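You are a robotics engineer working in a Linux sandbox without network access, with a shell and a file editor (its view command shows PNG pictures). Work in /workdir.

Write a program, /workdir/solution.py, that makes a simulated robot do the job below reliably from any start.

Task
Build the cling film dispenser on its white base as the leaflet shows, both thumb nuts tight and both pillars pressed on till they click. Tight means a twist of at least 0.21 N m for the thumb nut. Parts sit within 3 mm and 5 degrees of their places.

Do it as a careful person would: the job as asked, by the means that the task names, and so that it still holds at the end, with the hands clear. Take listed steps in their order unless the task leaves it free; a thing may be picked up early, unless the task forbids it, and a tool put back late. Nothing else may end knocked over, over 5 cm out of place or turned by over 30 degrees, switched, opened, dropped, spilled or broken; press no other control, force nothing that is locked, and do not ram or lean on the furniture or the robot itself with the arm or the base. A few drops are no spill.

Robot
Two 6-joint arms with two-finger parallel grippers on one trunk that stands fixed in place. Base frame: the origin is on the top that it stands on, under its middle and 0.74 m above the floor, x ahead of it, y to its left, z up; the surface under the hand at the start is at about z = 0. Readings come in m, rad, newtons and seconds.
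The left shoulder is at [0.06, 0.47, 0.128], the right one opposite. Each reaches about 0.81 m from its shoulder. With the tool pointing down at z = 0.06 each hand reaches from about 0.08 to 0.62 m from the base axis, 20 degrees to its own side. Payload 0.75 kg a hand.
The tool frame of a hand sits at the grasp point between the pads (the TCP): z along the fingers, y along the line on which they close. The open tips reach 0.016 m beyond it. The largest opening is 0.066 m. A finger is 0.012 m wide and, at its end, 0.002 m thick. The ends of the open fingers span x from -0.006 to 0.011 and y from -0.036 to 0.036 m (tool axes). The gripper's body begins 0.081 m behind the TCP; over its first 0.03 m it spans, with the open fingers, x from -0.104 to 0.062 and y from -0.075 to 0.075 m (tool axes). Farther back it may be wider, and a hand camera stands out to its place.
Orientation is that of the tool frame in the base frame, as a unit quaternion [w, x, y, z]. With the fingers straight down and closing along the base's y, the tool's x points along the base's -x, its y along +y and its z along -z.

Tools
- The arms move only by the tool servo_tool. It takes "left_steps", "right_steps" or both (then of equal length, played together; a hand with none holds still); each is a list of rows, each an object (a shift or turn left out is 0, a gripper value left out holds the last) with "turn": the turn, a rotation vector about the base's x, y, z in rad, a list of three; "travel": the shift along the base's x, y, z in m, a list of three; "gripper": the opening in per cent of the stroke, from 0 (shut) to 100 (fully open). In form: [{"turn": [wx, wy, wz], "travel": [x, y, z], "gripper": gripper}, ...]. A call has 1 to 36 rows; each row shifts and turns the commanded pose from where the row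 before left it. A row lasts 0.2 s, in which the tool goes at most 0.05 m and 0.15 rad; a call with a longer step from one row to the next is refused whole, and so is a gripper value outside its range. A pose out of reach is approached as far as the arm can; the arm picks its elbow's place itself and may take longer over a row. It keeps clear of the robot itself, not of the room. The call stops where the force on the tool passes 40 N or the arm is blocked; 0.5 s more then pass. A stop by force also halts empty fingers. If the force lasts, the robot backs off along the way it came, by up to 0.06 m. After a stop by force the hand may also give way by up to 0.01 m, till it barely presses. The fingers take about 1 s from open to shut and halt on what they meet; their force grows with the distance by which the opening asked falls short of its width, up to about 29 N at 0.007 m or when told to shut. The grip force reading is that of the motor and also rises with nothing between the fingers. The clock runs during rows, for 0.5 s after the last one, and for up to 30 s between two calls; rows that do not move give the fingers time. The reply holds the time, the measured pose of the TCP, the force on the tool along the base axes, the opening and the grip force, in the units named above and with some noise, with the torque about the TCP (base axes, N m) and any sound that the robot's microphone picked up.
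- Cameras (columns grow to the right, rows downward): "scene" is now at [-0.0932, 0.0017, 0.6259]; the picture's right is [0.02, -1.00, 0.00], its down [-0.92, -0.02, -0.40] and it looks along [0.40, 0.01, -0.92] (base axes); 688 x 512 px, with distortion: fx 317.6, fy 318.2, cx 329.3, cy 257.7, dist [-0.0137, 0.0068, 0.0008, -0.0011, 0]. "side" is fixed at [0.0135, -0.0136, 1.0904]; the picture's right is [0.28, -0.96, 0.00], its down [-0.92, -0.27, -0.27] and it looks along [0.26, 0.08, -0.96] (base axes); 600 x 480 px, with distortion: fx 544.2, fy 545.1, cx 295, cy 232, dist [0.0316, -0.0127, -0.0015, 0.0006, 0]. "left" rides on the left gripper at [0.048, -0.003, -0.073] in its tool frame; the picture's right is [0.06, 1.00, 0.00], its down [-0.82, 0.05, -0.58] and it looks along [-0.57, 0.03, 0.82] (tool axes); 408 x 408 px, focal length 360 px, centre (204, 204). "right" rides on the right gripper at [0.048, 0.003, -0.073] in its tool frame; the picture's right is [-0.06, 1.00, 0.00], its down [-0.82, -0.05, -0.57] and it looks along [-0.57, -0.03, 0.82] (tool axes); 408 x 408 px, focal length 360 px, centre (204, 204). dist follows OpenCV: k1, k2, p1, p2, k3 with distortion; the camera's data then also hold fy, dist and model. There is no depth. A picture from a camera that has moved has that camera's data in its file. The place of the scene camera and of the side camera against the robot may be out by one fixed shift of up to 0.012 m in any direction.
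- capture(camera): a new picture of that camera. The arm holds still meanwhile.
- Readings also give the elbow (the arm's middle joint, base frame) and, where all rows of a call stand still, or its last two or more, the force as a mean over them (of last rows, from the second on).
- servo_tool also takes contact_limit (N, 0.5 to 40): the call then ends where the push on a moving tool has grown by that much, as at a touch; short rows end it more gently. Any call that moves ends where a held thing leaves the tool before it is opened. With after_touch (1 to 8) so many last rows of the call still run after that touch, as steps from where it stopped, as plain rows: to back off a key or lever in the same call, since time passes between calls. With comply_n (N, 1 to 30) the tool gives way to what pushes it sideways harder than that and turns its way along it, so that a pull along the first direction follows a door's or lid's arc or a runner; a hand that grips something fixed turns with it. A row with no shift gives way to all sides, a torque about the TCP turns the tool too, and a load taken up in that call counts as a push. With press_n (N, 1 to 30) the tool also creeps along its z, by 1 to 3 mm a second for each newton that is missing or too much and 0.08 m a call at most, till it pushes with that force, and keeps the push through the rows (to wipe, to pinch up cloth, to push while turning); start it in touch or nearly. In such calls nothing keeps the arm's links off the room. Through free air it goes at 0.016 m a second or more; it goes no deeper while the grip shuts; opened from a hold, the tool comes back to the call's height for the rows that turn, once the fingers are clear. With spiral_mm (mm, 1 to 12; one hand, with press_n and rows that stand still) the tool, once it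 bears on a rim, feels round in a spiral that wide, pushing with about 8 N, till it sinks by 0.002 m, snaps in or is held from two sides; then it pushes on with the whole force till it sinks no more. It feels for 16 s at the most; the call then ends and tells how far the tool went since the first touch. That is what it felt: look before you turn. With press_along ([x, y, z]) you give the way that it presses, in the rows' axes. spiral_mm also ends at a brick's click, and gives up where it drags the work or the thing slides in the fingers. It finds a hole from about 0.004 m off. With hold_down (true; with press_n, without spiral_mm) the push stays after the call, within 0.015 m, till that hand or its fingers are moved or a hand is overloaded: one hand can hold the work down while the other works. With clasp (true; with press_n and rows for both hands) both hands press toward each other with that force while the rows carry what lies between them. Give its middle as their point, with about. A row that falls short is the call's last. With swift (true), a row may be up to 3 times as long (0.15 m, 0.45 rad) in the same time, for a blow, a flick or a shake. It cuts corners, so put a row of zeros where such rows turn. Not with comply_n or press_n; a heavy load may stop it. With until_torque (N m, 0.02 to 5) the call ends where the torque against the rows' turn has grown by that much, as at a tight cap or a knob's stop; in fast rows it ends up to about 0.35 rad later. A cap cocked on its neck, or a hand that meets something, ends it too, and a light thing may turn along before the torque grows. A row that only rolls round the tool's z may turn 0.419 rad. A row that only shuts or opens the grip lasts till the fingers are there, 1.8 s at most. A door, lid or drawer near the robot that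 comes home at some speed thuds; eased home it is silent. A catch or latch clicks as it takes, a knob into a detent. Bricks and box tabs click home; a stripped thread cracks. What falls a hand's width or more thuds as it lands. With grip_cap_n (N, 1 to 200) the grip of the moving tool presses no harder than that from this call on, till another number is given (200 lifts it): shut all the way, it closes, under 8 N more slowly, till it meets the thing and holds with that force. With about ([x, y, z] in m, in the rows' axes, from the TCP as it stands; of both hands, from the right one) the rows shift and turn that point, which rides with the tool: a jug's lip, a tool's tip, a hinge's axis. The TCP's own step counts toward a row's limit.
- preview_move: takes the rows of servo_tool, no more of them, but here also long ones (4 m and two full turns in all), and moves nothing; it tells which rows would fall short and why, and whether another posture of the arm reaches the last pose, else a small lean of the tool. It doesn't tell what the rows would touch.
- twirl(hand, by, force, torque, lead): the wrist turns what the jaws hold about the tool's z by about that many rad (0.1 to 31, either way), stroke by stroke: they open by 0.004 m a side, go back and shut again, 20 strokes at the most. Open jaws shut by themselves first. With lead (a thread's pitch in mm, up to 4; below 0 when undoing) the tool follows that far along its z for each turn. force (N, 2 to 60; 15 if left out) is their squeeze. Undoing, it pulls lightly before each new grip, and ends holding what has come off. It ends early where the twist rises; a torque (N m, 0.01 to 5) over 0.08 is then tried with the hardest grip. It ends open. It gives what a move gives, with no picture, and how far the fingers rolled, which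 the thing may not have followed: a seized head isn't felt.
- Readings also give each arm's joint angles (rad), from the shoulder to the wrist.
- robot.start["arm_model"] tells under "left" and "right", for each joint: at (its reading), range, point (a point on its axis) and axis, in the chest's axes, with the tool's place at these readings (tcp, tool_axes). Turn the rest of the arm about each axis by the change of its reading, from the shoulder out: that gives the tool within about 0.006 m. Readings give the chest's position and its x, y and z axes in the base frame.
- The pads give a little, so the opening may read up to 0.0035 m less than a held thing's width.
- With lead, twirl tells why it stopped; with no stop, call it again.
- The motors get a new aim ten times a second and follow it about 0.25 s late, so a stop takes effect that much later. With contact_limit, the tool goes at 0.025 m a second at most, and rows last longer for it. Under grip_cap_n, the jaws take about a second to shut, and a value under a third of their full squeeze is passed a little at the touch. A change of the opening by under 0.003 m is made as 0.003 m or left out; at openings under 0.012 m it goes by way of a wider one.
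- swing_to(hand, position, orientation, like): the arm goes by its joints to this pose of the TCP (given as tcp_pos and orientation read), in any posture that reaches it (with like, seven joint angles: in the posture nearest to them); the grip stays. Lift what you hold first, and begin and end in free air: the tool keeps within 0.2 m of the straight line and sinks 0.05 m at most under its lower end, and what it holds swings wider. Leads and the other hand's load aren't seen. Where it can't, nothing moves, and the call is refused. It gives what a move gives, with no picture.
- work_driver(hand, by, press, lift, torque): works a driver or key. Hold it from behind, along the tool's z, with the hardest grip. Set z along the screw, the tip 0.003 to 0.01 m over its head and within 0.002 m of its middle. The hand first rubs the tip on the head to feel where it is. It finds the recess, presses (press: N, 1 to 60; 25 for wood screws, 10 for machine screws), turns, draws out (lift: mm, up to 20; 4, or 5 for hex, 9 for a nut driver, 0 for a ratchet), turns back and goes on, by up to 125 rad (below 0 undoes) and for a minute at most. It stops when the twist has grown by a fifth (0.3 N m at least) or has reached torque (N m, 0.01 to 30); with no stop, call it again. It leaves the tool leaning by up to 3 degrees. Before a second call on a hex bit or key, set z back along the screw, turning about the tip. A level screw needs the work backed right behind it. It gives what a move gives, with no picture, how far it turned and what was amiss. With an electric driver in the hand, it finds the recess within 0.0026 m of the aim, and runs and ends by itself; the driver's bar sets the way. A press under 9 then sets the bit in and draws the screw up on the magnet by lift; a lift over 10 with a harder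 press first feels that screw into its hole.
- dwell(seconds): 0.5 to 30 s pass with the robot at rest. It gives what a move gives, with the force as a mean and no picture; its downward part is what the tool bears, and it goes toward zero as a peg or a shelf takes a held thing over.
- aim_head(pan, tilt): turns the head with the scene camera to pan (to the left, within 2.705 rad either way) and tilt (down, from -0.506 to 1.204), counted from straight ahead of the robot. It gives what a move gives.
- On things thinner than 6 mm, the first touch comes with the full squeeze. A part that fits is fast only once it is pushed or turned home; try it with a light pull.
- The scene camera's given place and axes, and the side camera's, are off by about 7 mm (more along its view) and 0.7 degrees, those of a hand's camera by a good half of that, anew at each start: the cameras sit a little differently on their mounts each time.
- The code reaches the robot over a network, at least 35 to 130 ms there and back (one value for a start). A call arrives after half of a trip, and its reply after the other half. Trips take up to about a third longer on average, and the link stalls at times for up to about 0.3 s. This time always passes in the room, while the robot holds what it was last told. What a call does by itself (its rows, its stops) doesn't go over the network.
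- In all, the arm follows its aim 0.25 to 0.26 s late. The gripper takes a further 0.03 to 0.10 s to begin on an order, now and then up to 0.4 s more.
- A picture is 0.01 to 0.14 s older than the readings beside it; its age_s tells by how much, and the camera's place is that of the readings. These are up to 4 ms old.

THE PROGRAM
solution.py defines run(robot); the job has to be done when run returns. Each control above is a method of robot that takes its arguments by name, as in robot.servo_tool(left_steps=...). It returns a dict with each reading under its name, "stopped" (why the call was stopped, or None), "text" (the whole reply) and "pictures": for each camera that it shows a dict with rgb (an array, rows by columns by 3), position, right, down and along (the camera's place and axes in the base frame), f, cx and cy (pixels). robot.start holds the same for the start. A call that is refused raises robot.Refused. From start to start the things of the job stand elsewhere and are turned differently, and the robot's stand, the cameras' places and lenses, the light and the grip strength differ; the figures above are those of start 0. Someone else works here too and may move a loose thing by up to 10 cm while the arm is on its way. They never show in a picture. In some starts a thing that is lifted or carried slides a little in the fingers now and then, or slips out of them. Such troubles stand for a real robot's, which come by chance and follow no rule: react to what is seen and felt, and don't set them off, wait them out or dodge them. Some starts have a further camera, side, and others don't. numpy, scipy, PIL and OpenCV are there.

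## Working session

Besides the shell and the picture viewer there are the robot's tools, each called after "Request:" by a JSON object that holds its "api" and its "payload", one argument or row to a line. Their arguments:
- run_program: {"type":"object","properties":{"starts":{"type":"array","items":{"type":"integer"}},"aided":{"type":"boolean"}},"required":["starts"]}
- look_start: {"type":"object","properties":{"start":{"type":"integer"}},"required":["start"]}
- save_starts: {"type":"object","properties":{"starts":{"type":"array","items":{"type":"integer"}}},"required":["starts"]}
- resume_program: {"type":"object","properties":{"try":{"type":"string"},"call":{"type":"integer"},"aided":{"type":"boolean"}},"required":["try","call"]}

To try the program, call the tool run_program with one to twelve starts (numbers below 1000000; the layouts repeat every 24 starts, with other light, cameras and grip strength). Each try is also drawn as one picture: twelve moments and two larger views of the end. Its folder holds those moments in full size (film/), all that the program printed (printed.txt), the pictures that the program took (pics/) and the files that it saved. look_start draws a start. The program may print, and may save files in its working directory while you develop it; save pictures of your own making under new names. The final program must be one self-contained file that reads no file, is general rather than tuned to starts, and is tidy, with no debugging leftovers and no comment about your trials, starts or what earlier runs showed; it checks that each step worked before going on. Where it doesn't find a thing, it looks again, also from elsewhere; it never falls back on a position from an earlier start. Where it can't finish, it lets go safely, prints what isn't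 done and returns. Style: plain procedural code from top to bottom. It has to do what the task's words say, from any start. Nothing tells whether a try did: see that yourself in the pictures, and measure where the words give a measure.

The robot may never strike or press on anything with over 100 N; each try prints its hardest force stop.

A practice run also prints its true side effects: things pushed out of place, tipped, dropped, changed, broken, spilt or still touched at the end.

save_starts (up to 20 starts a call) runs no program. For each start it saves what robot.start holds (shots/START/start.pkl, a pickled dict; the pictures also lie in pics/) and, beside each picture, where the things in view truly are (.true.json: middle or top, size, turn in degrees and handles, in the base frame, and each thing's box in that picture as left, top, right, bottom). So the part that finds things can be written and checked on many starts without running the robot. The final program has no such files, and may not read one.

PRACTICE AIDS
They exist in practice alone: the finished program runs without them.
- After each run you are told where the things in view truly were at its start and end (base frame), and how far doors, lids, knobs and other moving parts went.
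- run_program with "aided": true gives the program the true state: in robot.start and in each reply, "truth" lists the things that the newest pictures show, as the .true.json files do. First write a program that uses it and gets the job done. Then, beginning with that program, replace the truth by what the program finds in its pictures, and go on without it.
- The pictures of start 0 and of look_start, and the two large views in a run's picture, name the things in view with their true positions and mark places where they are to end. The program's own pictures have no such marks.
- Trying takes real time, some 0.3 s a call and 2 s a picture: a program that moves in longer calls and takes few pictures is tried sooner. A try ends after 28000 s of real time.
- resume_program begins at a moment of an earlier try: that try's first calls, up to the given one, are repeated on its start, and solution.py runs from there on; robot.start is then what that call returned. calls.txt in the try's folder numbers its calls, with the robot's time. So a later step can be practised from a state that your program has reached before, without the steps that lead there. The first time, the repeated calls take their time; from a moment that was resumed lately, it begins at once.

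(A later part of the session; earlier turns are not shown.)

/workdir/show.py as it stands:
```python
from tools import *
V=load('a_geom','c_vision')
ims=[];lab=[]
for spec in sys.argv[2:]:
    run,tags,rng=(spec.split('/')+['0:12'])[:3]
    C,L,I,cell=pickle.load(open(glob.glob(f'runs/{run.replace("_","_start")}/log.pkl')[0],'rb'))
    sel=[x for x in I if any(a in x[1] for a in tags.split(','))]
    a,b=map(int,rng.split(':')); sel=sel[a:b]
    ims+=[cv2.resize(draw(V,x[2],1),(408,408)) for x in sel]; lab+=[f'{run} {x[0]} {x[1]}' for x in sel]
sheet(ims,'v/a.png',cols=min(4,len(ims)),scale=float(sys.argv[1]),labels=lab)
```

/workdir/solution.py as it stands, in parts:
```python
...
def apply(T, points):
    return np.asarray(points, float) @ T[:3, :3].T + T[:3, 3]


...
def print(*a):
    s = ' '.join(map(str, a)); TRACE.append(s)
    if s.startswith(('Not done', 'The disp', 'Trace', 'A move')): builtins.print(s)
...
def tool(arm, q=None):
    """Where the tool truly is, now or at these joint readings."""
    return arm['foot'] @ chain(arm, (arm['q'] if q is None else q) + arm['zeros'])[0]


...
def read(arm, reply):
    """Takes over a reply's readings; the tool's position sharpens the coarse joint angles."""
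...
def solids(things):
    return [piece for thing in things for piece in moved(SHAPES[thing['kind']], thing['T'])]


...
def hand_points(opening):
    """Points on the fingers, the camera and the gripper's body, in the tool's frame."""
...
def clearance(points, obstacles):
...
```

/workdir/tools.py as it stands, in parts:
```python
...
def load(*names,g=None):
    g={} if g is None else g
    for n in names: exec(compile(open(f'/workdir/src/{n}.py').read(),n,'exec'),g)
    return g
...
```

Request:
{"api": "run_program", "payload": {
  "starts": [18,21,5,9,16,3],
  "aided": true
}}

```text
start 18: the program ran to its end; ended at 450 s after 175 calls; force stops 0; side effects: none; picture: runs/026_start18/film.png
truly, at the start (base frame, m): side bracket middle [0.376, -0.301, 0.039], turned 98.0 degrees; side bracket middle [0.456, -0.41, 0.039], turned -78.0 degrees; cup ring middle [0.293, -0.504, 0.018], turned -92.0 degrees; roller middle [0.245, 0.297, 0.026], turned -81.0 degrees; guide rod middle [0.19, 0.288, 0.026], turned -81.0 degrees; roller middle [0.306, 0.306, 0.026], turned -81.0 degrees; guide rod middle [0.36, 0.314, 0.026], turned -81.0 degrees; narrow film roll middle [0.432, 0.325, 0.037], turned -81.0 degrees; thumb nut middle [0.061, -0.137, 0.01], turned -63.0 degrees; pillar middle [0.271, -0.264, 0.029], turned -67.0 degrees; thumb nut middle [0.192, -0.327, 0.01], turned -102.0 degrees; pillar middle [0.258, -0.349, 0.029], turned -63.0 degrees; leaflet middle [0.584, -0.095, 0.133], turned -89.0 degrees; roller rack middle [0.317, 0.308, 0.016], turned -81.0 degrees; ring stand middle [0.293, -0.504, 0.007], turned -92.0 degrees
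truly, at the end (base frame, m): side bracket middle [0.367, 0.073, 0.049], turned 90.0 degrees; side bracket middle [0.367, -0.173, 0.049], turned -90.0 degrees; cup ring middle [0.293, -0.504, 0.018], turned -92.0 degrees; roller middle [0.245, 0.297, 0.026], turned -81.0 degrees; guide rod middle [0.19, 0.288, 0.026], turned -81.0 degrees; roller middle [0.306, 0.306, 0.026], turned -81.0 degrees; guide rod middle [0.36, 0.314, 0.026], turned -81.0 degrees; narrow film roll middle [0.432, 0.325, 0.037], turned -81.0 degrees; thumb nut middle [0.371, 0.167, 0.01], turned 57.0 degrees; pillar middle [0.271, -0.264, 0.029], turned -67.0 degrees; thumb nut middle [0.192, -0.327, 0.01], turned -102.0 degrees; pillar middle [0.258, -0.349, 0.029], turned -63.0 degrees; ring stand middle [0.293, -0.504, 0.007], turned -92.0 degrees; roller rack middle [0.317, 0.308, 0.016], turned -81.0 degrees
Not done: left thumb nut, right thumb nut, left pillar, right pillar, cup ring, far roller, near roller, far rod, near rod, film roll

start 21: the program ran to its end; ended at 2007 s after 899 calls; force stops 2, the hardest at 72 N; side effects: none; picture: runs/026_start21/film.png
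truly, at the start (base frame, m): side bracket middle [0.37, -0.197, 0.039], turned 94.0 degrees; side bracket middle [0.428, -0.343, 0.039], turned -52.0 degrees; cup ring middle [0.246, -0.404, 0.018], turned -105.0 degrees; roller middle [0.369, 0.375, 0.026], turned -103.0 degrees; guide rod middle [0.315, 0.387, 0.026], turned -103.0 degrees; roller middle [0.429, 0.361, 0.026], turned -103.0 degrees; guide rod middle [0.483, 0.349, 0.026], turned -103.0 degrees; narrow film roll middle [0.553, 0.333, 0.037], turned -103.0 degrees; thumb nut middle [0.104, -0.039, 0.01], turned -84.0 degrees; pillar middle [0.151, -0.044, 0.029], turned -62.0 degrees; thumb nut middle [0.068, -0.147, 0.01], turned -56.0 degrees; pillar middle [0.146, -0.167, 0.029], turned -71.0 degrees; roller rack middle [0.44, 0.359, 0.016], turned -103.0 degrees; leaflet middle [0.581, -0.001, 0.133], turned -91.0 degrees; ring stand middle [0.246, -0.404, 0.007], turned -105.0 degrees
truly, at the end (base frame, m): side bracket middle [0.366, 0.173, 0.049], turned 90.0 degrees; side bracket middle [0.366, -0.073, 0.049], turned -90.0 degrees; cup ring middle [0.204, 0.054, 0.014], turned 89.0 degrees; roller middle [0.369, 0.375, 0.026], turned -103.0 degrees; guide rod middle [0.315, 0.387, 0.026], turned -103.0 degrees; roller middle [0.429, 0.361, 0.026], turned -103.0 degrees; guide rod middle [0.483, 0.349, 0.026], turned -103.0 degrees; narrow film roll middle [0.553, 0.333, 0.037], turned -103.0 degrees; thumb nut middle [0.366, 0.188, 0.026], turned -79.0 degrees; pillar middle [0.242, 0.118, 0.039], turned -38.0 degrees; thumb nut middle [0.366, -0.088, 0.026], turned -148.0 degrees; pillar middle [0.242, -0.018, 0.039], turned 93.0 degrees; ring stand middle [0.246, -0.404, 0.007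], turned -105.0 degrees; roller rack middle [0.44, 0.359, 0.016], turned -103.0 degrees
Not done: cup ring, far roller, near roller, far rod, near rod, film roll

start 5: the program ran to its end; ended at 1199 s after 521 calls; force stops 0; side effects: none; picture: runs/026_start5/film.png
truly, at the start (base frame, m): side bracket middle [0.365, -0.217, 0.039], turned 98.0 degrees; side bracket middle [0.434, -0.369, 0.039], turned -111.0 degrees; cup ring middle [0.276, -0.378, 0.018], turned -82.0 degrees; roller middle [0.348, 0.368, 0.026], turned -77.0 degrees; guide rod middle [0.294, 0.356, 0.026], turned -77.0 degrees; roller middle [0.409, 0.381, 0.026], turned -77.0 degrees; guide rod middle [0.462, 0.393, 0.026], turned -77.0 degrees; narrow film roll middle [0.533, 0.409, 0.037], turned -77.0 degrees; thumb nut middle [0.174, -0.185, 0.01], turned -83.0 degrees; pillar middle [0.258, -0.162, 0.029], turned -102.0 degrees; thumb nut middle [0.192, -0.241, 0.01], turned -111.0 degrees; pillar middle [0.26, -0.216, 0.029], turned -84.0 degrees; leaflet middle [0.58, -0.048, 0.133], turned -90.0 degrees; roller rack middle [0.419, 0.384, 0.016], turned -77.0 degrees; ring stand middle [0.276, -0.378, 0.007], turned -82.0 degrees
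truly, at the end (base frame, m): side bracket middle [0.366, 0.172, 0.049], turned 90.0 degrees; side bracket middle [0.367, -0.073, 0.049], turned -90.0 degrees; cup ring middle [0.276, -0.378, 0.018], turned -82.0 degrees; roller middle [0.348, 0.368, 0.026], turned -77.0 degrees; guide rod middle [0.294, 0.356, 0.026], turned -77.0 degrees; roller middle [0.409, 0.381, 0.026], turned -77.0 degrees; guide rod middle [0.462, 0.393, 0.026], turned -77.0 degrees; narrow film roll middle [0.533, 0.409, 0.037], turned -77.0 degrees; thumb nut middle [0.295, 0.163, 0.023], turned -56.0 degrees; pillar middle [0.258, -0.162, 0.029], turned -102.0 degrees; thumb nut middle [0.366, 0.188, 0.026], turned 167.0 degrees; pillar middle [0.26, -0.216, 0.029], turned -84.0 degrees; ring stand middle [0.276, -0.378, 0.007], turned -82.0 degrees; roller rack middle [0.419, 0.384, 0.016], turned -77.0 degrees
Not done: right thumb nut, left pillar, right pillar, cup ring, far roller, near roller, far rod, near rod, film roll

start 9: the program ran to its end; ended at 931 s after 395 calls; force stops 0; side effects: none; picture: runs/026_start9/film.png
truly, at the start (base frame, m): side bracket middle [0.365, -0.204, 0.039], turned 95.0 degrees; side bracket middle [0.498, -0.299, 0.039], turned -86.0 degrees; cup ring middle [0.24, -0.374, 0.018], turned -87.0 degrees; roller middle [0.291, 0.373, 0.026], turned -69.0 degrees; guide rod middle [0.24, 0.353, 0.026], turned -69.0 degrees; roller middle [0.349, 0.395, 0.026], turned -69.0 degrees; guide rod middle [0.4, 0.415, 0.026], turned -69.0 degrees; narrow film roll middle [0.468, 0.441, 0.037], turned -69.0 degrees; thumb nut middle [0.115, -0.126, 0.01], turned -61.0 degrees; pillar middle [0.134, -0.044, 0.029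], turned -69.0 degrees; thumb nut middle [0.175, -0.214, 0.01], turned -74.0 degrees; pillar middle [0.248, -0.173, 0.029], turned -109.0 degrees; leaflet middle [0.56, -0.024, 0.133], turned -90.0 degrees; roller rack middle [0.359, 0.399, 0.016], turned -69.0 degrees; ring stand middle [0.24, -0.374, 0.007], turned -87.0 degrees
truly, at the end (base frame, m): side bracket middle [0.367, 0.172, 0.049], turned 90.0 degrees; side bracket middle [0.366, -0.073, 0.049], turned -90.0 degrees; cup ring middle [0.24, -0.374, 0.018], turned -87.0 degrees; roller middle [0.29, 0.375, 0.026], turned -69.0 degrees; guide rod middle [0.24, 0.353, 0.026], turned -69.0 degrees; roller middle [0.349, 0.395, 0.026], turned -69.0 degrees; guide rod middle [0.4, 0.415, 0.026], turned -69.0 degrees; narrow film roll middle [0.468, 0.441, 0.037], turned -69.0 degrees; thumb nut middle [0.366, 0.188, 0.026], turned -37.0 degrees; pillar middle [0.134, -0.044, 0.029], turned -69.0 degrees; thumb nut middle [0.33, -0.23, 0.01], turned -99.0 degrees; pillar middle [0.248, -0.173, 0.029], turned -109.0 degrees; roller rack middle [0.359, 0.399, 0.016], turned -69.0 degrees; ring stand middle [0.24, -0.374, 0.007], turned -87.0 degrees
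Not done: right thumb nut, left pillar, right pillar, cup ring, far roller, near roller, far rod, near rod, film roll

start 16: the program ran to its end; ended at 489 s after 185 calls; force stops 0; side effects: none; picture: runs/026_start16/film.png
truly, at the start (base frame, m): side bracket middle [0.378, -0.329, 0.039], turned 70.0 degrees; side bracket middle [0.411, -0.479, 0.039], turned -80.0 degrees; cup ring middle [0.25, -0.507, 0.018], turned -104.0 degrees; roller middle [0.214, 0.266, 0.026], turned -75.0 degrees; guide rod middle [0.161, 0.251, 0.026], turned -75.0 degrees; roller middle [0.273, 0.282, 0.026], turned -75.0 degrees; guide rod middle [0.326, 0.297, 0.026], turned -75.0 degrees; narrow film roll middle [0.396, 0.316, 0.037], turned -75.0 degrees; thumb nut middle [0.082, -0.178, 0.01], turned -88.0 degrees; pillar middle [0.252, -0.271, 0.029], turned -85.0 degrees; thumb nut middle [0.089, -0.285, 0.01], turned -58.0 degrees; pillar middle [0.135, -0.308, 0.029], turned -91.0 degrees; roller rack middle [0.284, 0.285, 0.016], turned -75.0 degrees; leaflet middle [0.574, -0.12, 0.133], turned -88.0 degrees; ring stand middle [0.25, -0.507, 0.007], turned -104.0 degrees
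truly, at the end (base frame, m): side bracket middle [0.367, 0.073, 0.049], turned 90.0 degrees; side bracket middle [0.366, -0.173, 0.049], turned -90.0 degrees; cup ring middle [0.25, -0.507, 0.018], turned -104.0 degrees; roller middle [0.214, 0.266, 0.026], turned -75.0 degrees; guide rod middle [0.161, 0.251, 0.026], turned -75.0 degrees; roller middle [0.273, 0.282, 0.026], turned -75.0 degrees; guide rod middle [0.326, 0.297, 0.026], turned -75.0 degrees; narrow film roll middle [0.396, 0.316, 0.037], turned -75.0 degrees; thumb nut middle [0.326, 0.062, 0.026], turned 76.0 degrees; pillar middle [0.252, -0.271, 0.029], turned -85.0 degrees; thumb nut middle [0.089, -0.285, 0.01], turned -58.0 degrees; pillar middle [0.135, -0.308, 0.029], turned -91.0 degrees; ring stand middle [0.25, -0.507, 0.007], turned -104.0 degrees; roller rack middle [0.284, 0.285, 0.016], turned -75.0 degrees
Not done: left thumb nut, right thumb nut, left pillar, right pillar, cup ring, far roller, near roller, far rod, near rod, film roll

start 3: the program ran to its end; ended at 552 s after 227 calls; force stops 0; side effects: none; picture: runs/026_start3/film.png
truly, at the start (base frame, m): side bracket middle [0.376, -0.213, 0.039], turned 83.0 degrees; side bracket middle [0.407, -0.347, 0.039], turned -123.0 degrees; cup ring middle [0.222, -0.374, 0.018], turned -68.0 degrees; roller middle [0.37, 0.361, 0.026], turned -93.0 degrees; guide rod middle [0.315, 0.364, 0.026], turned -93.0 degrees; roller middle [0.432, 0.358, 0.026], turned -93.0 degrees; guide rod middle [0.487, 0.355, 0.026], turned -93.0 degrees; narrow film roll middle [0.559, 0.351, 0.037], turned -93.0 degrees; thumb nut middle [0.1, -0.064, 0.01], turned -123.0 degrees; pillar middle [0.151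, -0.132, 0.029], turned -114.0 degrees; thumb nut middle [0.075, -0.204, 0.01], turned -107.0 degrees; pillar middle [0.149, -0.181, 0.029], turned -69.0 degrees; leaflet middle [0.575, 0.007, 0.133], turned -87.0 degrees; roller rack middle [0.443, 0.357, 0.016], turned -93.0 degrees; ring stand middle [0.222, -0.374, 0.007], turned -68.0 degrees
truly, at the end (base frame, m): side bracket middle [0.365, 0.173, 0.049], turned 90.0 degrees; side bracket middle [0.366, -0.073, 0.049], turned -90.0 degrees; cup ring middle [0.222, -0.374, 0.018], turned -68.0 degrees; roller middle [0.37, 0.361, 0.026], turned -93.0 degrees; guide rod middle [0.315, 0.364, 0.026], turned -93.0 degrees; roller middle [0.432, 0.358, 0.026], turned -93.0 degrees; guide rod middle [0.487, 0.355, 0.026], turned -93.0 degrees; narrow film roll middle [0.559, 0.351, 0.037], turned -93.0 degrees; thumb nut middle [0.313, 0.249, 0.012], turned 146.0 degrees; pillar middle [0.151, -0.132, 0.029], turned -114.0 degrees; thumb nut middle [0.272, 0.019, 0.02], turned -50.0 degrees; pillar middle [0.149, -0.181, 0.029], turned -69.0 degrees; ring stand middle [0.222, -0.374, 0.007], turned -68.0 degrees; roller rack middle [0.443, 0.357, 0.016], turned -93.0 degrees
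Not done: left thumb nut, right thumb nut, left pillar, right pillar, cup ring, far roller, near roller, far rod, near rod, film roll
```

```bash
cd /workdir && for s in 18 5 9 16 3; do echo == $s; grep "INJECT\|^carry nut\|^carry .* nut\|NO PLAN\|FELL\|locate nut\|gripped nut\|CARRY" runs/026_start$s/trace.txt | uniq | cut -c1-170 | head -24; done
```

```text
== 18
carry left nut cost 6.5  lean -23.0 q [1.46 0.83 1.01 0.37 1.08 2.12] [0.72 0.59 1.41 0.44 1.23 1.37] 97
  locate nut 0.91 [ 1.18 -0.61  0.31] [-0.06  0.06 -0.18] sd [0.15 0.15 0.32]
  gripped nut w 27.8 [0.1  0.25 0.28] [-0.03 -0.04  0.12]
INJECT seat nut [([0.371, 0.167, 0.01], 57.0, 180), ([0.192, -0.327, 0.01], -102.0, 0)] 113
CARRY FAILED taken  113
FELL IN False [-1.46  2.7  66.78]
carry left nut cost 1.7  lean 0.0 q [ 0.78  0.42  1.7  -0.01  1.04  0.07] [ 0.89  0.57  1.38 -0.01  1.21 -0.38] 123
  locate nut 0.42 [ 4.66  3.36 -0.04] [-0.    0.   -1.18] sd [0.17 0.17 0.34]
CARRY FAILED   125
carry left nut cost 1.7  lean 0.0 q [ 0.78  0.42  1.7  -0.01  1.04 -0.19] [ 0.89  0.57  1.38 -0.01  1.21 -0.38] 129
  locate nut 0.42 [ 3.74  4.88 -0.01] [-0.01  0.01  2.07] sd [0.23 0.21 0.34]
CARRY FAILED   131
carry left nut cost 2.4  lean 0.0 q [-0.25  0.81  0.98 -0.01  1.36  0.04] [ 0.89  0.57  1.38 -0.01  1.21 -0.38] 135
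  locate nut 0.19 [-0.83  4.87 -0.  ] [ 0.02 -0.01  0.32] sd [0.51 0.21 0.35]
CARRY FAILED   137
carry left nut cost 2.4  lean 0.0 q [-0.25  0.81  0.98 -0.01  1.36 -0.22] [ 0.89  0.57  1.38 -0.01  1.21 -0.38] 141
  locate nut 0.19 [5.54 7.15 0.01] [-0.03  0.01  1.51] sd [0.55 0.21 0.35]
CARRY FAILED   143
carry left nut cost 1.7  lean 0.0 q [-0.73 -0.24  2.59 -0.    0.81  0.09] [ 0.89  0.57  1.38 -0.01  1.21 -0.38] 147
  locate nut 0.13 [-3.81  8.27  0.02] [-0.02 -0.01  0.45] sd [0.81 0.24 0.35]
CARRY FAILED   149
carry left nut cost 1.8  lean 0.0 q [-0.73 -0.24  2.59 -0.01  0.81 -0.17] [ 0.89  0.57  1.38 -0.01  1.21 -0.38] 153
  locate nut 0.15 [10.48  8.96  0.01] [-0.01  0.    0.57] sd [0.62 0.22 0.35]
CARRY FAILED   155
== 5
carry right nut cost 2.0 relay lean 0.0 q [1.19 0.07 2.23 0.04 0.82 0.12] [ 1.27  0.62  1.31  0.04  1.2  -0.04] 135
  locate nut 0.00 [-0.2  -0.05 -0.  ] [ 0. -0. -0.] sd [3.15 4.2  0.35]
CARRY FAILED   137
carry right nut cost 2.1 relay lean 0.0 q [ 1.22 -0.13  2.47  0.04  0.78  0.37] [ 1.27  0.62  1.31  0.04  1.2  -0.04] 141
  locate nut 0.91 [ 2.19 -0.47  0.07] [ 0.02 -0.05  3.17] sd [0.15 0.16 0.3 ]
  gripped nut w 27.6 [-0.06 -0.16  0.  ] [-0.83 -0.14 -0.02]
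carry left nut cost 3.8  lean 0.0 q [ 1.26  0.54  1.46 -0.01  1.14 -0.04] [ 0.75  0.34  1.77 -0.01  1.02 -0.55] 167
  locate nut 0.99 [ 0.93  0.6  -0.17] [-0.01  0.05  4.58] sd [0.13 0.18 0.3 ]
  gripped nut w 27.6 [-0.82 -0.32 -0.53] [ 0.23 -0.07 -0.02]
INJECT seat nut [([0.296, 0.163, 0.023], -58.0, 165), ([0.192, -0.241, 0.01], -111.0, 0)] 181
CARRY FAILED taken  181
FELL IN False [-5.05 -1.08 64.86]
carry left nut cost 3.7  lean 0.0 q [ 0.44  0.27  1.94 -0.01  0.92  0.99] [ 0.75  0.34  1.77 -0.01  1.02 -0.81] 191
  locate nut 0.21 [ 4.84 -6.26  0.01] [-0.01  0.01  2.45] sd [0.39 0.17 0.35]
CARRY FAILED   193
carry right nut cost 2.0 relay lean 0.0 q [ 1.05 -0.05  2.39  0.04  0.79  0.02] [ 1.27  0.62  1.31  0.04  1.2  -0.04] 197
  locate nut 0.96 [ 1.96 -0.72  0.02] [ 0.01 -0.    0.27] sd [0.13 0.16 0.29]
  gripped nut w 27.6 [ 0.7  -0.24 -1.39] [ 0.15 -0.39 -0.03]
carry left nut cost 3.8  lean 0.0 q [ 1.26  0.54  1.46 -0.01  1.14 -0.04] [ 0.75  0.34  1.77 -0.01  1.02 -0.81] 219
  locate nut 0.94 [ 0.78  3.76 -0.23] [-0.02 -0.03 -1.  ] sd [0.13 0.17 0.3 ]
  gripped nut w 27.6 [ 0.56 -0.21  0.02] [ 0.02 -0.07  0.11]
INJECT pick nut [([0.296, 0.163, 0.023], -58.0, 165), ([0.125, -0.01, 0.01], -87.0, 0)] 235
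CARRY FAILED   235
carry left nut cost 2.0  lean 0.0 q [ 1.44  0.57  1.44 -0.01  1.12  1.22] [ 0.75  0.34  1.77 -0.01  1.02 -0.81] 241
== 9
carry left nut cost 5.3  lean 12.0 q [ 1.47  0.84  0.95  0.04  1.14 -0.16] [ 0.74  0.23  1.95  0.01  0.74 -0.02] 124
  locate nut 0.92 [ 2.32  0.57 -0.14] [-0.03 -0.03 -1.82] sd [0.12 0.19 0.28]
  gripped nut w 28.3 [ 0.14 -0.18 -1.12] [ 0.07  0.27 -0.04]
INJECT seat nut [([0.362, 0.274, 0.01], 25.0, 0), ([0.175, -0.214, 0.01], -74.0, 0)] 140
CARRY FAILED taken  140
FELL IN False [-2.37  2.69 56.38]
carry left nut cost 2.4  lean 0.0 q [ 0.58  0.21  2.03 -0.    0.89 -0.71] [ 0.75  0.34  1.76 -0.01  1.03 -0.53] 150
  locate nut 0.65 [ 1.3   0.37 -0.02] [ 0.02 -0.    2.02] sd [0.14 0.18 0.31]
  gripped nut w 27.8 [0.3  0.17 0.14] [0.14 0.06 0.09]
carry right nut cost 1.7  lean 0.0 q [ 1.12 -0.01  2.34  0.08  0.81  0.04] [ 0.86  0.55  1.41  0.08  1.18 -0.44] 320
  locate nut 0.00 [0.1  0.19 0.  ] [-0.  0. -0.] sd [6.26 5.61 0.35]
CARRY FAILED   322
carry right nut cost 1.8  lean 0.0 q [ 0.82  0.11  2.17  0.08  0.85 -0.48] [ 0.86  0.55  1.41  0.08  1.18 -0.44] 326
  locate nut 0.76 [ 1.12  0.31 -0.04] [ 0.03  0.01 -1.74] sd [0.15 0.18 0.31]
  gripped nut w 28.3 [0.34 0.47 0.74] [ 0.31 -0.33 -0.13]
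INJECT pick nut [([0.366, 0.188, 0.026], -37.0, 0), ([0.33, -0.23, 0.01], -99.0, 180)] 341
CARRY FAILED   341
carry right nut cost 1.7  lean 0.0 q [ 0.7   0.21  2.04  0.08  0.89 -0.03] [ 0.86  0.55  1.41  0.08  1.18 -0.44] 347
  locate nut 0.43 [ 4.15 -2.02  0.  ] [ 0.    0.02 -2.43] sd [0.2  0.15 0.33]
CARRY FAILED   349
carry left nut cost 14.2  lean -23.0 q [ 0.9   0.83  0.98 -0.26  1.65 -0.63] [1.   0.87 0.88 0.25 1.04 2.51] 353
  locate nut 0.08 [13.27  1.68 -0.  ] [-0.    0.01  0.25] sd [0.56 0.47 0.35]
CARRY FAILED   355
carry left nut cost 15.7  lean -23.0 q [ 0.9   0.83  0.98 -0.26  1.65 -0.63] [1.   0.87 0.88 0.25 1.04 2.51] 359
== 16
carry right nut cost 2.0 relay lean 0.0 q [ 1.51  0.04  2.26  0.04  0.82 -0.08] [ 1.25  0.54  1.45  0.04  1.14 -0.05] 91
  locate nut 0.97 [ 2.31 -0.43  0.19] [ 0.03  0.01 -0.1 ] sd [0.12 0.19 0.3 ]
  gripped nut w 28.2 [-1.   -0.35  0.5 ] [-0.17  0.03  0.23]
carry left nut cost 3.8  lean 0.0 q [ 1.26  0.63  1.29  0.02  1.25 -0.02] [ 0.88  0.57  1.38  0.02  1.22 -0.4 ] 111
  locate nut 0.08 [-3.09  3.52 -0.  ] [-0.   -0.   -0.05] sd [0.68 0.7  0.35]
CARRY FAILED   113
carry left nut cost 6.3  lean -12.0 q [ 1.17  0.76  1.05 -0.06  1.15 -2.71] [0.8  0.53 1.46 0.25 1.13 1.78] 117
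  locate nut 0.96 [ 1.44 -0.33 -0.04] [ 0.02  0.06 -3.67] sd [0.15 0.15 0.3 ]
  gripped nut w 28.2 [0.27 0.03 0.67] [-0.07 -0.04 -0.19]
INJECT seat nut [([0.326, 0.062, 0.026], 76.0, 180), ([0.089, -0.285, 0.01], -58.0, 0)] 135
CARRY FAILED taken  135
FELL IN False [-4.1  -1.55 52.09]
carry left nut cost 1.7  lean 0.0 q [-0.39  0.24  1.99  0.02  0.94 -0.08] [ 0.88  0.57  1.38  0.02  1.22 -0.4 ] 145
  locate nut 0.21 [15.9   6.74  0.02] [ 0.03  0.01 -1.1 ] sd [0.61 0.16 0.35]
CARRY FAILED   147
carry left nut cost 1.7  lean 0.0 q [-0.39  0.23  2.    0.02  0.94  0.18] [ 0.88  0.57  1.38  0.02  1.22 -0.4 ] 151
  locate nut 0.20 [-8.32  6.13 -0.01] [ 0.   -0.01  0.42] sd [0.34 0.18 0.35]
CARRY FAILED   153
carry left nut cost 1.7  lean 0.0 q [-0.43  0.14  2.14  0.02  0.89 -0.12] [ 0.88  0.57  1.38  0.02  1.22 -0.4 ] 157
  locate nut 0.17 [11.9   9.27  0.01] [ 0.    0.01 -1.35] sd [0.43 0.17 0.35]
CARRY FAILED   159
carry left nut cost 1.7  lean 0.0 q [-0.43  0.14  2.14  0.02  0.89  0.14] [ 0.88  0.57  1.38  0.02  1.22 -0.4 ] 163
  locate nut 0.32 [-3.55  8.61 -0.01] [ 0.    0.   -0.28] sd [0.32 0.2  0.34]
CARRY FAILED   165
== 3
carry left nut cost 3.3  lean -12.0 q [1.44 0.76 1.09 0.2  1.27 1.47] [0.66 0.32 1.82 0.24 0.95 1.62] 115
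  locate nut 0.95 [ 1.97 -0.42  0.15] [ 0.   -0.02 -0.38] sd [0.14 0.13 0.3 ]
  gripped nut w 28.2 [-0.39 -0.65  1.04] [-0.61 -0.21  0.07]
INJECT seat nut [([0.313, 0.249, 0.012], 146.0, 25), ([0.075, -0.204, 0.01], -107.0, 0)] 131
CARRY FAILED taken  131
FELL IN False [-2.94  2.46 66.93]
carry left nut cost 1.9  lean 0.0 q [ 0.74  0.15  2.13 -0.02  0.83 -1.04] [ 0.76  0.33  1.78 -0.01  0.99 -0.49] 141
  locate nut 0.37 [ 0.87  0.08 -0.  ] [ 0.01  0.03 -0.22] sd [0.18 0.23 0.33]
CARRY FAILED   143
carry left nut cost 2.1  lean 0.0 q [ 0.74  0.14  2.13 -0.02  0.83 -0.77] [ 0.76  0.33  1.78 -0.01  0.99 -0.49] 147
  locate nut 0.38 [0.61 0.3  0.08] [0.01 0.01 1.25] sd [0.17 0.22 0.33]
CARRY FAILED   149
carry right nut cost 2.0 relay lean 0.0 q [ 1.51 -0.04  2.37  0.04  0.81 -0.02] [ 1.26  0.62  1.3   0.04  1.22 -0.04] 153
  locate nut 0.96 [ 2.42 -0.6   0.14] [0.05 0.03 2.08] sd [0.13 0.17 0.3 ]
  gripped nut w 27.6 [-0.44 -0.63 -0.29] [-0.13 -0.26 -0.1 ]
carry left nut cost 3.8  lean 0.0 q [ 1.27  0.54  1.46 -0.02  1.11  0.02] [ 0.76  0.33  1.78 -0.01  0.99 -0.49] 178
  locate nut 0.90 [ 0.1   0.45 -0.08] [-0.01 -0.01 -2.1 ] sd [0.12 0.17 0.29]
  gripped nut w 27.6 [ 0.79 -0.57 -1.11] [-0.1  -0.1  -0.03]
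INJECT pick nut [([0.313, 0.249, 0.012], 146.0, 25), ([0.272, 0.019, 0.02], -50.0, 180)] 193
CARRY FAILED   193
carry left nut cost 3.8  lean 0.0 q [ 1.16  0.59  1.36 -0.02  1.15  0.12] [ 0.76  0.33  1.78 -0.01  0.99 -0.49] 199
  locate nut 0.34 [ 2.32  3.36 -0.02] [ 0.    0.   -0.76] sd [0.21 0.23 0.34]
CARRY FAILED   201
carry left nut cost 3.8  lean 0.0 q [ 1.16  0.59  1.36 -0.02  1.15 -0.14] [ 0.76  0.33  1.78 -0.01  0.99 -0.49] 205
```

```bash
cd /workdir && awk '/INJECT beside/{p=1} p' runs/026_start21/trace.txt | cut -c1-200 | head -90; grep -n "INJECT\|STOPPED.*force" runs/026_start21/trace.txt | cut -c1-200
```

```text
INJECT beside ring [([0.202, 0.056, 0.014], 89.0, 0)] 700
CARRY FAILED taken  700
NOT BUILT  705
survey rin(209,55,89;0.1) rod(494,353,77;0.1) rod(324,387,77;0.1) fil(566,336,76;0.2) rol(377,375,77;0.2) rol(439,362,77;0.2)
carry left ring cost 24.5  lean -8.0 q [ 1.21  0.31  1.83 -0.    1.12 -0.27] [ 1.11  0.31  1.68 -0.01  1.27 -0.36] 706
  locate ring 0.92 [ 3.73  0.84 -2.22] [ 0.66  0.34 -0.09] sd [0.05 0.11 0.18]
  locate ring 0.95 [-0.   -0.56 -0.72] [-0.34  0.03 -0.01] sd [0.05 0.09 0.15]
CARRY FAILED   728
NOT BUILT  731
survey rin(209,55,89;0.1) rod(494,353,77;0.1) rod(323,386,77;0.1) fil(566,336,76;0.2) rol(377,375,77;0.2) rol(439,362,77;0.2)
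carry right ring cost 25.6  lean 8.0 q [ 1.26  0.46  1.58  0.05  0.96 -0.26] [ 1.17  0.44  1.47  0.06  1.09 -0.36] 732
  locate ring 0.93 [ 3.51 -0.47 -1.96] [-0.63  0.39 -0.16] sd [0.07 0.17 0.19]
CARRY FAILED   753
NOT BUILT  756
survey rin(208,55,89;0.1) rod(494,353,77;0.1) rod(323,386,77;0.1) fil(566,336,76;0.2) rol(377,375,77;0.2) rol(439,362,77;0.2)
carry left ring cost 26.1  lean -8.0 q [ 1.21  0.31  1.83 -0.01  1.12 -0.28] [ 1.11  0.31  1.68 -0.01  1.27 -0.36] 757
  locate ring 0.88 [ 3.74  0.79 -1.95] [ 0.62  0.18 -0.22] sd [0.06 0.13 0.19]
  locate ring 0.95 [-0.01 -0.45 -0.9 ] [-0.36  0.07  0.01] sd [0.06 0.11 0.16]
   >> 762 servo_tool ['stops so far: 1, the hardest at 65 N', 'stopped in row 5 (left hand): the force on the tool passed its limit at 65 N (the readings are from after the stop); the commanded pose i
STOPPED stopped in row 5 (left hand): the force on the tool passed its limit at 65 N (the readings are from after the stop); the commanded pose is now the measured one
CARRY FAILED   763
   >> 763 servo_tool ['stops so far: 1, the hardest at 65 N']
   >> 764 servo_tool ['stops so far: 1, the hardest at 65 N']
   >> 765 servo_tool ['stops so far: 1, the hardest at 65 N']
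NOT BUILT  766
survey rin(208,55,89;0.1) rod(493,351,76;0.1) rod(323,386,77;0.1) fil(566,336,76;0.2) rol(377,375,77;0.2) rol(439,362,77;0.2)
carry left ring cost 26.5  lean 8.0 q [ 1.15  0.16  2.05  0.13  0.79 -0.42] [ 1.05  0.16  1.9   0.13  0.95 -0.49] 767
   >> 767 servo_tool ['stops so far: 1, the hardest at 65 N']
  locate ring 0.90 [ 3.7   1.25 -2.17] [ 0.54  0.3  -0.04] sd [0.06 0.16 0.19]
   >> 769 servo_tool ['stops so far: 1, the hardest at 65 N']
  locate ring 0.94 [ 0.04 -0.31 -0.84] [-0.18  0.12 -0.11] sd [0.06 0.13 0.16]
   >> 771 servo_tool ['stops so far: 1, the hardest at 65 N']
   >> 772 servo_tool ['stops so far: 1, the hardest at 65 N']
   >> 773 servo_tool ['stops so far: 1, the hardest at 65 N']
   >> 774 servo_tool ['stops so far: 1, the hardest at 65 N']
   >> 775 servo_tool ['stops so far: 1, the hardest at 65 N']
   >> 776 servo_tool ['stops so far: 1, the hardest at 65 N']
   >> 777 servo_tool ['stops so far: 1, the hardest at 65 N']
   >> 778 servo_tool ['stops so far: 1, the hardest at 65 N']
   >> 779 servo_tool ['stops so far: 1, the hardest at 65 N']
   >> 780 servo_tool ['stops so far: 1, the hardest at 65 N']
   >> 781 servo_tool ['stops so far: 1, the hardest at 65 N']
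   >> 782 servo_tool ['stops so far: 1, the hardest at 65 N']
   >> 783 servo_tool ['stops so far: 1, the hardest at 65 N']
   >> 784 servo_tool ['stops so far: 1, the hardest at 65 N']
   >> 785 servo_tool ['stops so far: 1, the hardest at 65 N']
   >> 786 servo_tool ['stops so far: 1, the hardest at 65 N']
   >> 787 servo_tool ['stops so far: 1, the hardest at 65 N']
   >> 788 servo_tool ['stops so far: 1, the hardest at 65 N']
   >> 789 servo_tool ['stops so far: 1, the hardest at 65 N']
CARRY FAILED   790
   >> 790 servo_tool ['stops so far: 1, the hardest at 65 N']
   >> 791 servo_tool ['stops so far: 1, the hardest at 65 N']
   >> 792 servo_tool ['stops so far: 1, the hardest at 65 N']
NOT BUILT  793
survey rin(208,55,89;0.1) rod(494,353,77;0.1) rod(323,386,77;0.1) fil(566,336,76;0.2) rol(378,375,77;0.2) rol(439,362,77;0.2)
carry right ring cost 26.6  lean -8.0 q [ 1.3   0.64  1.28 -0.04  1.36 -0.18] [ 1.21  0.62  1.16 -0.05  1.48 -0.28] 794
   >> 794 servo_tool ['stops so far: 1, the hardest at 65 N']
  locate ring 0.91 [ 3.74 -0.02 -1.56] [-0.78  0.12 -0.15] sd [0.07 0.15 0.22]
   >> 796 servo_tool ['stops so far: 1, the hardest at 65 N']
   >> 797 servo_tool ['stops so far: 1, the hardest at 65 N']
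   >> 798 servo_tool ['stops so far: 1, the hardest at 65 N']
   >> 799 servo_tool ['stops so far: 1, the hardest at 65 N']
   >> 800 servo_tool ['stops so far: 1, the hardest at 65 N']
   >> 801 servo_tool ['stops so far: 1, the hardest at 65 N']
   >> 802 servo_tool ['stops so far: 1, the hardest at 65 N']
   >> 803 servo_tool ['stops so far: 1, the hardest at 65 N']
   >> 804 servo_tool ['stops so far: 1, the hardest at 65 N']
   >> 805 servo_tool ['stops so far: 1, the hardest at 65 N']
   >> 806 servo_tool ['stops so far: 1, the hardest at 65 N']
   >> 807 servo_tool ['stops so far: 1, the hardest at 65 N']
   >> 808 servo_tool ['stops so far: 1, the hardest at 65 N']
   >> 809 servo_tool ['stops so far: 1, the hardest at 65 N']
   >> 810 servo_tool ['stops so far: 1, the hardest at 65 N']
   >> 811 servo_tool ['stops so far: 1, the hardest at 65 N']
   >> 812 servo_tool ['stops so far: 2, the hardest at 65 N', 'stopped in row 3 (right hand): the arm was blocked (hand on something outside); the commanded pose is now the measured one']
STOPPED stopped in row 3 (right hand): the arm was blocked (hand on something outside); the commanded pose is now the measured one
CARRY FAILED   813
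   >> 813 servo_tool ['stops so far: 2, the hardest at 65 N']
   >> 814 servo_tool ['stops so far: 2, the hardest at 65 N']
   >> 815 servo_tool ['stops so far: 2, the hardest at 65 N']
NOT BUILT  816
survey rin(210,54,88;0.1) rod(494,353,77;0.1) rod(323,386,77;0.1) fil(566,336,76;0.2) rol(378,375,77;0.2) rol(439,362,77;0.2)
carry right ring cost 27.1  lean 8.0 q [ 1.26  0.46  1.59  0.05  0.95 -0.24] [ 1.17  0.44  1.47  0.06  1.09 -0.36] 817
   >> 817 servo_tool ['stops so far: 2, the hardest at 65 N']
  locate ring 0.91 [ 3.45 -0.34 -1.99] [-0.54  0.37 -0.12] sd [0.07 0.17 0.19]
   >> 819 servo_tool ['stops so far: 2, the hardest at 65 N']
   >> 820 servo_tool ['stops so far: 2, the hardest at 65 N']
   >> 821 servo_tool ['stops so far: 2, the hardest at 65 N']
   >> 822 servo_tool ['stops so far: 2, the hardest at 65 N']
75:INJECT seat nut [([0.366, 0.188, 0.033], -18.0, 0), ([0.068, -0.147, 0.01], -56.0, 0)] 128
194:INJECT pick pillar [([0.145, -0.045, 0.029], -53.0, 0), ([0.146, -0.167, 0.029], -71.0, 0)] 461
226:INJECT pick pillar [([0.242, 0.118, 0.039], -36.0, 0), ([0.106, -0.166, 0.01], -94.0, 90)] 523
317:INJECT beside ring [([0.202, 0.056, 0.014], 89.0, 0)] 700
336:STOPPED stopped in row 5 (left hand): the force on the tool passed its limit at 65 N (the readings are from after the stop); the commanded pose is now the measured one
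464:STOPPED stopped in row 5 (left hand): the force on the tool passed its limit at 72 N (the readings are from after the stop); the commanded pose is now the measured one
```

```bash
cd /workdir && cat an32.py; python an32.py 026_start21 706 730 left | cut -c1-220;  python an32.py 026_start21 757 764 left | cut -c1-220; python show.py 1 "026_21/locate ring/1:5"
```

```text
import pickle,sys,numpy as np
np.set_printoptions(linewidth=220,suppress=True,precision=3)
run=sys.argv[1]; a,b=int(sys.argv[2]),int(sys.argv[3]); side=sys.argv[4]
CALLS,LOG,IMS,cell=pickle.load(open('runs/%s/log.pkl'%run,'rb'))
for i in range(a,b):
    n,kw,r=CALLS[i]
    if side+'_tcp_pos' not in r: print(i,n); continue
    rows=kw.get(side+'_steps',[])
    tot=np.sum([x['travel'] for x in rows],0) if rows else None
    print(i,n,len(rows),'sum',None if tot is None else tot*1000,'tcp',np.array(r[side+'_tcp_pos'])*1000,'q',np.array(r[side+'_joint angles']),'F',r[side+'_wrist_force'],'w',r[side+'_width'], [l[-60:] for l in r['text'].split('\n') if 'reach' in l or 'stopped' in l])
print(CALLS[0][2]['arm_model'][side]['range'])
706 servo_tool 28 sum [ -94.199 -352.426 -162.353] tcp [193.8 117.4  87.3] q [ 1.211  0.227  0.     1.759 -0.005  1.271 -0.271] F [-0.9, 1.7, -1.9] w 0.0655 []
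707 capture
708 servo_tool 4 sum [ 3.923  0.467 -2.239] tcp [197.7 117.3  85.4] q [ 1.201  0.243  0.     1.745 -0.003  1.281 -0.283] F [-0.9, -0.5, 0.2] w 0.0655 []
709 capture
710 servo_tool 3 sum [0. 0. 0.] tcp [198.1 116.3  85.1] q [ 1.201  0.243  0.     1.745 -0.003  1.276 -0.284] F [0.8, -3.1, 0.7] w 0.0385 []
711 servo_tool 7 sum [  1.118  -0.746 -40.959] tcp [197.4 116.9  45.4] q [ 1.199  0.298  0.     1.812  0.002  1.152 -0.29 ] F [-0.8, -0.7, -0.3] w 0.0383 []
712 servo_tool 3 sum [0.991 0.383 0.621] tcp [197.4 116.8  45.4] q [ 1.199  0.298  0.     1.812  0.002  1.152 -0.29 ] F [-1.5, 0.1, -1.0] w 0.0383 []
713 servo_tool 3 sum [0.624 0.172 0.014] tcp [197.4 116.9  45.4] q [ 1.199  0.298  0.     1.812  0.002  1.152 -0.291] F [-1.9, 0.2, -1.9] w 0.0382 []
714 servo_tool 3 sum [ 0.561  0.289 -0.014] tcp [197.4 116.8  45.5] q [ 1.199  0.298  0.     1.812  0.003  1.152 -0.291] F [-1.7, 0.6, -1.1] w 0.0383 []
715 servo_tool 3 sum [ 0.572  0.233 -0.34 ] tcp [197.5 116.7  45.4] q [ 1.199  0.298  0.     1.81   0.003  1.152 -0.288] F [-1.1, -1.4, 1.7] w 0.0381 []
716 servo_tool 6 sum [  0.667   0.015 -11.63 ] tcp [195.5 117.7  36.3] q [ 1.203  0.312  0.     1.826  0.002  1.127 -0.262] F [-5.7, 5.0, 5.4] w 0.0376 []
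717 servo_tool 3 sum [ 1.068  0.061 -0.814] tcp [195.6 117.4  36.2] q [ 1.203  0.312  0.     1.826  0.003  1.126 -0.257] F [-6.8, 6.4, 6.2] w 0.0375 []
718 servo_tool 3 sum [ 1.082  0.056 -0.783] tcp [195.2 117.2  35.8] q [ 1.199  0.312  0.     1.826  0.012  1.124 -0.265] F [-8.1, 6.7, 7.7] w 0.0373 []
719 servo_tool 3 sum [ 0.765 -0.031 -0.664] tcp [194.8 116.9  34.5] q [ 1.199  0.316  0.     1.826  0.012  1.122 -0.264] F [-6.5, 5.3, 6.4] w 0.0372 []
720 servo_tool 3 sum [ 1.329  0.183 -0.258] tcp [195.  117.5  33.1] q [ 1.204  0.318  0.     1.827  0.003  1.122 -0.262] F [-8.0, 4.6, 9.4] w 0.0369 []
721 servo_tool 3 sum [ 1.215  0.203 -0.058] tcp [194.9 117.4  33.4] q [ 1.201  0.316  0.     1.831  0.01   1.117 -0.274] F [-9.1, 5.8, 7.2] w 0.037 []
722 servo_tool 3 sum [ 0.875  0.267 -0.476] tcp [195.  117.4  33.3] q [ 1.201  0.314  0.     1.831  0.01   1.115 -0.274] F [-9.3, 4.6, 10.3] w 0.0367 []
723 servo_tool 3 sum [1.277 0.186 0.017] tcp [195.1 117.5  33.2] q [ 1.203  0.314  0.     1.833  0.007  1.114 -0.274] F [-9.8, 4.6, 11.4] w 0.0366 []
724 servo_tool 3 sum [ 1.247  0.201 -0.189] tcp [195.2 117.4  33.1] q [ 1.203  0.312  0.     1.836  0.007  1.108 -0.274] F [-9.7, 3.9, 11.4] w 0.0366 []
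725 servo_tool 3 sum [1.233 0.301 0.433] tcp [195.2 117.9  33. ] q [ 1.203  0.318  0.     1.829  0.003  1.119 -0.276] F [-12.1, 8.2, 9.8] w 0.0363 []
726 servo_tool 3 sum [1.155 0.007 0.082] tcp [195.1 117.8  33. ] q [ 1.203  0.312  0.     1.836  0.005  1.11  -0.281] F [-11.7, 7.8, 7.8] w 0.0366 []
727 servo_tool 3 sum [ 0.934  0.685 -0.421] tcp [195.1 117.6  33. ] q [ 1.201  0.311  0.     1.84   0.007  1.103 -0.281] F [-12.6, 9.0, 8.4] w 0.0366 []
728 servo_tool 12 sum [-3.43   1.569 59.623] tcp [209.8 121.8  89.1] q [ 1.166  0.225  0.     1.756 -0.003  1.267 -0.34 ] F [-0.2, 1.8, -2.2] w 0.0385 []
729 servo_tool 3 sum [0. 0. 0.] tcp [209.8 121.6  89.1] q [ 1.166  0.225  0.     1.756 -0.003  1.267 -0.342] F [0.7, -3.6, 0.0] w 0.066 []
[[-3.05433, 3.05433], [-1.81514, 1.22173], [0.0, 0.0], [0.03491, 3.10669], [-3.05433, 3.05433], [-1.8326, 2.19911], [-3.05433, 3.05433]]
757 servo_tool 28 sum [ -94.032 -352.48  -162.356] tcp [210.  122.4  83.4] q [ 1.173  0.236  0.     1.761 -0.019  1.258 -0.321] F [-0.3, 0.6, -2.0] w 0.066 []
758 capture
759 servo_tool 4 sum [2.215 0.652 0.335] tcp [212.3 122.8  84.5] q [ 1.166  0.241  0.     1.751 -0.016  1.272 -0.332] F [-1.0, 3.6, -1.0] w 0.066 []
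760 capture
761 servo_tool 3 sum [0. 0. 0.] tcp [212.5 121.9  84.5] q [ 1.166  0.241  0.     1.751 -0.014  1.269 -0.333] F [1.1, -2.8, 0.0] w 0.038 []
762 servo_tool 7 sum [ -5.961  -3.617 -40.686] tcp [213.8 122.5  80. ] q [ 1.162  0.229  0.     1.78  -0.019  1.22  -0.288] F [-2.6, 5.1, -0.2] w 0.038 [' after the stop); the commanded pose is now the measured one']
763 servo_tool 12 sum [-2.013  1.485 60.167] tcp [213.8 122.2 138.3] q [ 1.161  0.169  0.     1.66  -0.012  1.407 -0.3  ] F [-0.8, 1.4, -1.2] w 0.038 []
[[-3.05433, 3.05433], [-1.81514, 1.22173], [0.0, 0.0], [0.03491, 3.10669], [-3.05433, 3.05433], [-1.8326, 2.19911], [-3.05433, 3.05433]]
```

View /workdir/v/a.png

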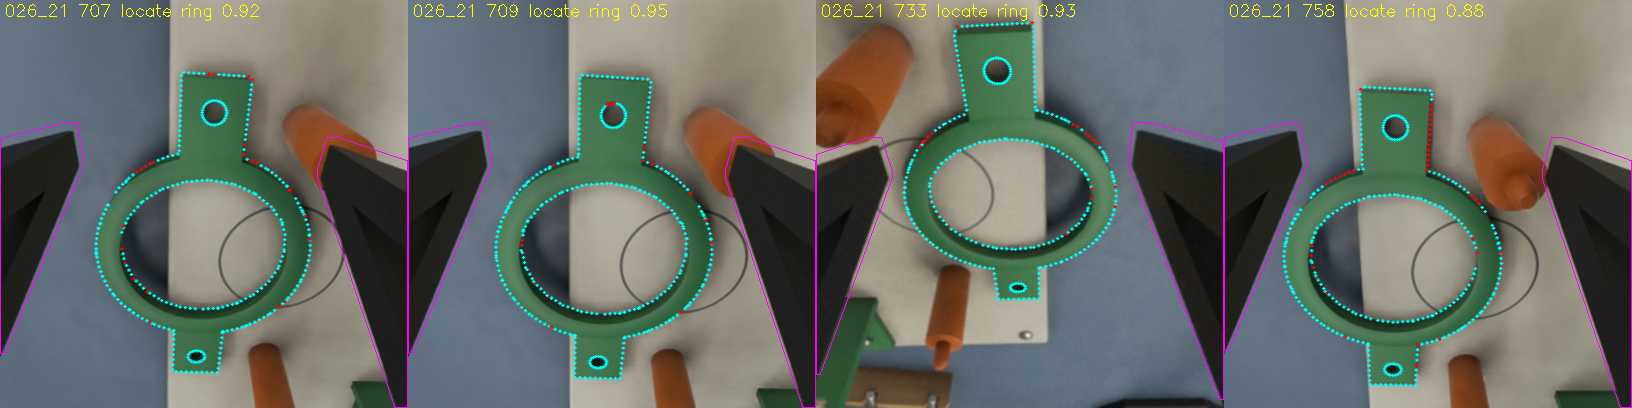

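```bash
cd /workdir && cat > an43.py <<'E'
import pickle,sys,glob,numpy as np
np.set_printoptions(linewidth=220,suppress=True,precision=1)
for d in sorted(glob.glob('runs/020_*'))+['runs/026_start21']:
    CALLS,LOG,IMS,cell=pickle.load(open(d+'/log.pkl','rb'))
    t=np.array([e[6] for e in LOG if e[0]=='follow'])*1000
    print(d,np.abs(t).max(0),np.percentile(np.abs(t),95,axis=0), 'settle fails',sum(e[0]=='settle' and e[2]==99 for e in LOG),sum(e[0]=='settle' for e in LOG))
import solution as S
ring=[t for t in cell['things'] if t['kind']=='ring'][0]
built=[t for t in cell['things'] if t.get('built')]
arm=cell['arms']['left']
for i in (711,716,720,727):
    S.read(arm,CALLS[i][2]); T=S.tool(arm)
    print(i,T[:3,3]*1000,arm['width'],S.clearance(S.apply(T,S.hand_points(arm['width'])),S.solids(built))*1000)
print([(t['kind'],t['T'][:3,3]*1000) for t in built if t['kind']=='pillar'],ring['T'][:3,3]*1000)
E
python an43.py
```

```text
runs/020_start24 [ 2.5  2.   3.7  8.4 12.1 24.3] [ 2.   1.4  3.1  6.9  9.4 20.8] settle fails 0 118
runs/020_start26 [ 3.3  3.1  5.5  7.   9.1 30.6] [ 2.2  1.8  4.6  5.2  7.9 27.8] settle fails 1 118
runs/020_start27 [ 2.1  1.3  5.   7.1 13.  34.9] [ 1.6  0.8  3.1  5.1 11.  32.6] settle fails 0 115
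runs/020_start29 [ 2.7  2.1  4.8  8.3 12.8 31.1] [ 2.2  1.6  2.   6.9  9.9 28.3] settle fails 0 118
runs/020_start30 [ 1.8  2.2  6.6 18.4 16.  29.3] [ 1.5  2.   4.8  8.9 11.9 26.8] settle fails 0 124
runs/020_start32 [ 2.8  2.2  4.5 11.4 20.3 41.6] [ 2.1  2.   4.3  8.  13.3 40.5] settle fails 0 115
runs/020_start33 [ 2.8  2.3  5.1  9.8 11.2 29.3] [ 2.6  2.1  4.5  6.4  8.2 28.4] settle fails 0 119
runs/020_start34 [2.5 1.3 5.6 9.7 4.6 4.5] [1.3 0.8 4.8 7.8 3.9 3.4] settle fails 1 26
runs/020_start35 [ 1.5  1.5  7.1  7.2  9.  27.6] [ 1.2  1.2  4.   4.4  8.2 27.2] settle fails 0 115
runs/020_start36 [ 1.8  2.4  8.2  7.8 20.  39.8] [ 1.3  2.   5.8  5.  16.3 37.1] settle fails 0 119
runs/020_start37 [ 1.6  2.5  5.1 10.4  8.2 27.1] [ 1.3  1.9  3.5  7.2  5.7 22.6] settle fails 0 122
runs/020_start7 [ 1.5  2.8  4.5  5.9 10.  29.1] [ 1.2  2.2  3.5  3.3  7.4 27.7] settle fails 0 118
runs/026_start21 [ 25.6  17.   11.6  24.7  26.5 103.6] [18.3  4.1  8.8 12.  12.2 29.1] settle fails 11 125
711 [211.7 117.9  41.2] 0.0383 3.9508905762802304
716 [209.8 118.7  32.1] 0.0376 4.018079253737872
720 [209.3 118.6  29. ] 0.0369 3.8532055926632225
727 [209.4 118.7  28.7] 0.0366 3.909735316370344
[('pillar', array([252.6, 117.9,  10. ])), ('pillar', array([252.7, -18.1,  10. ]))] [214.1  53.6  12. ]
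```

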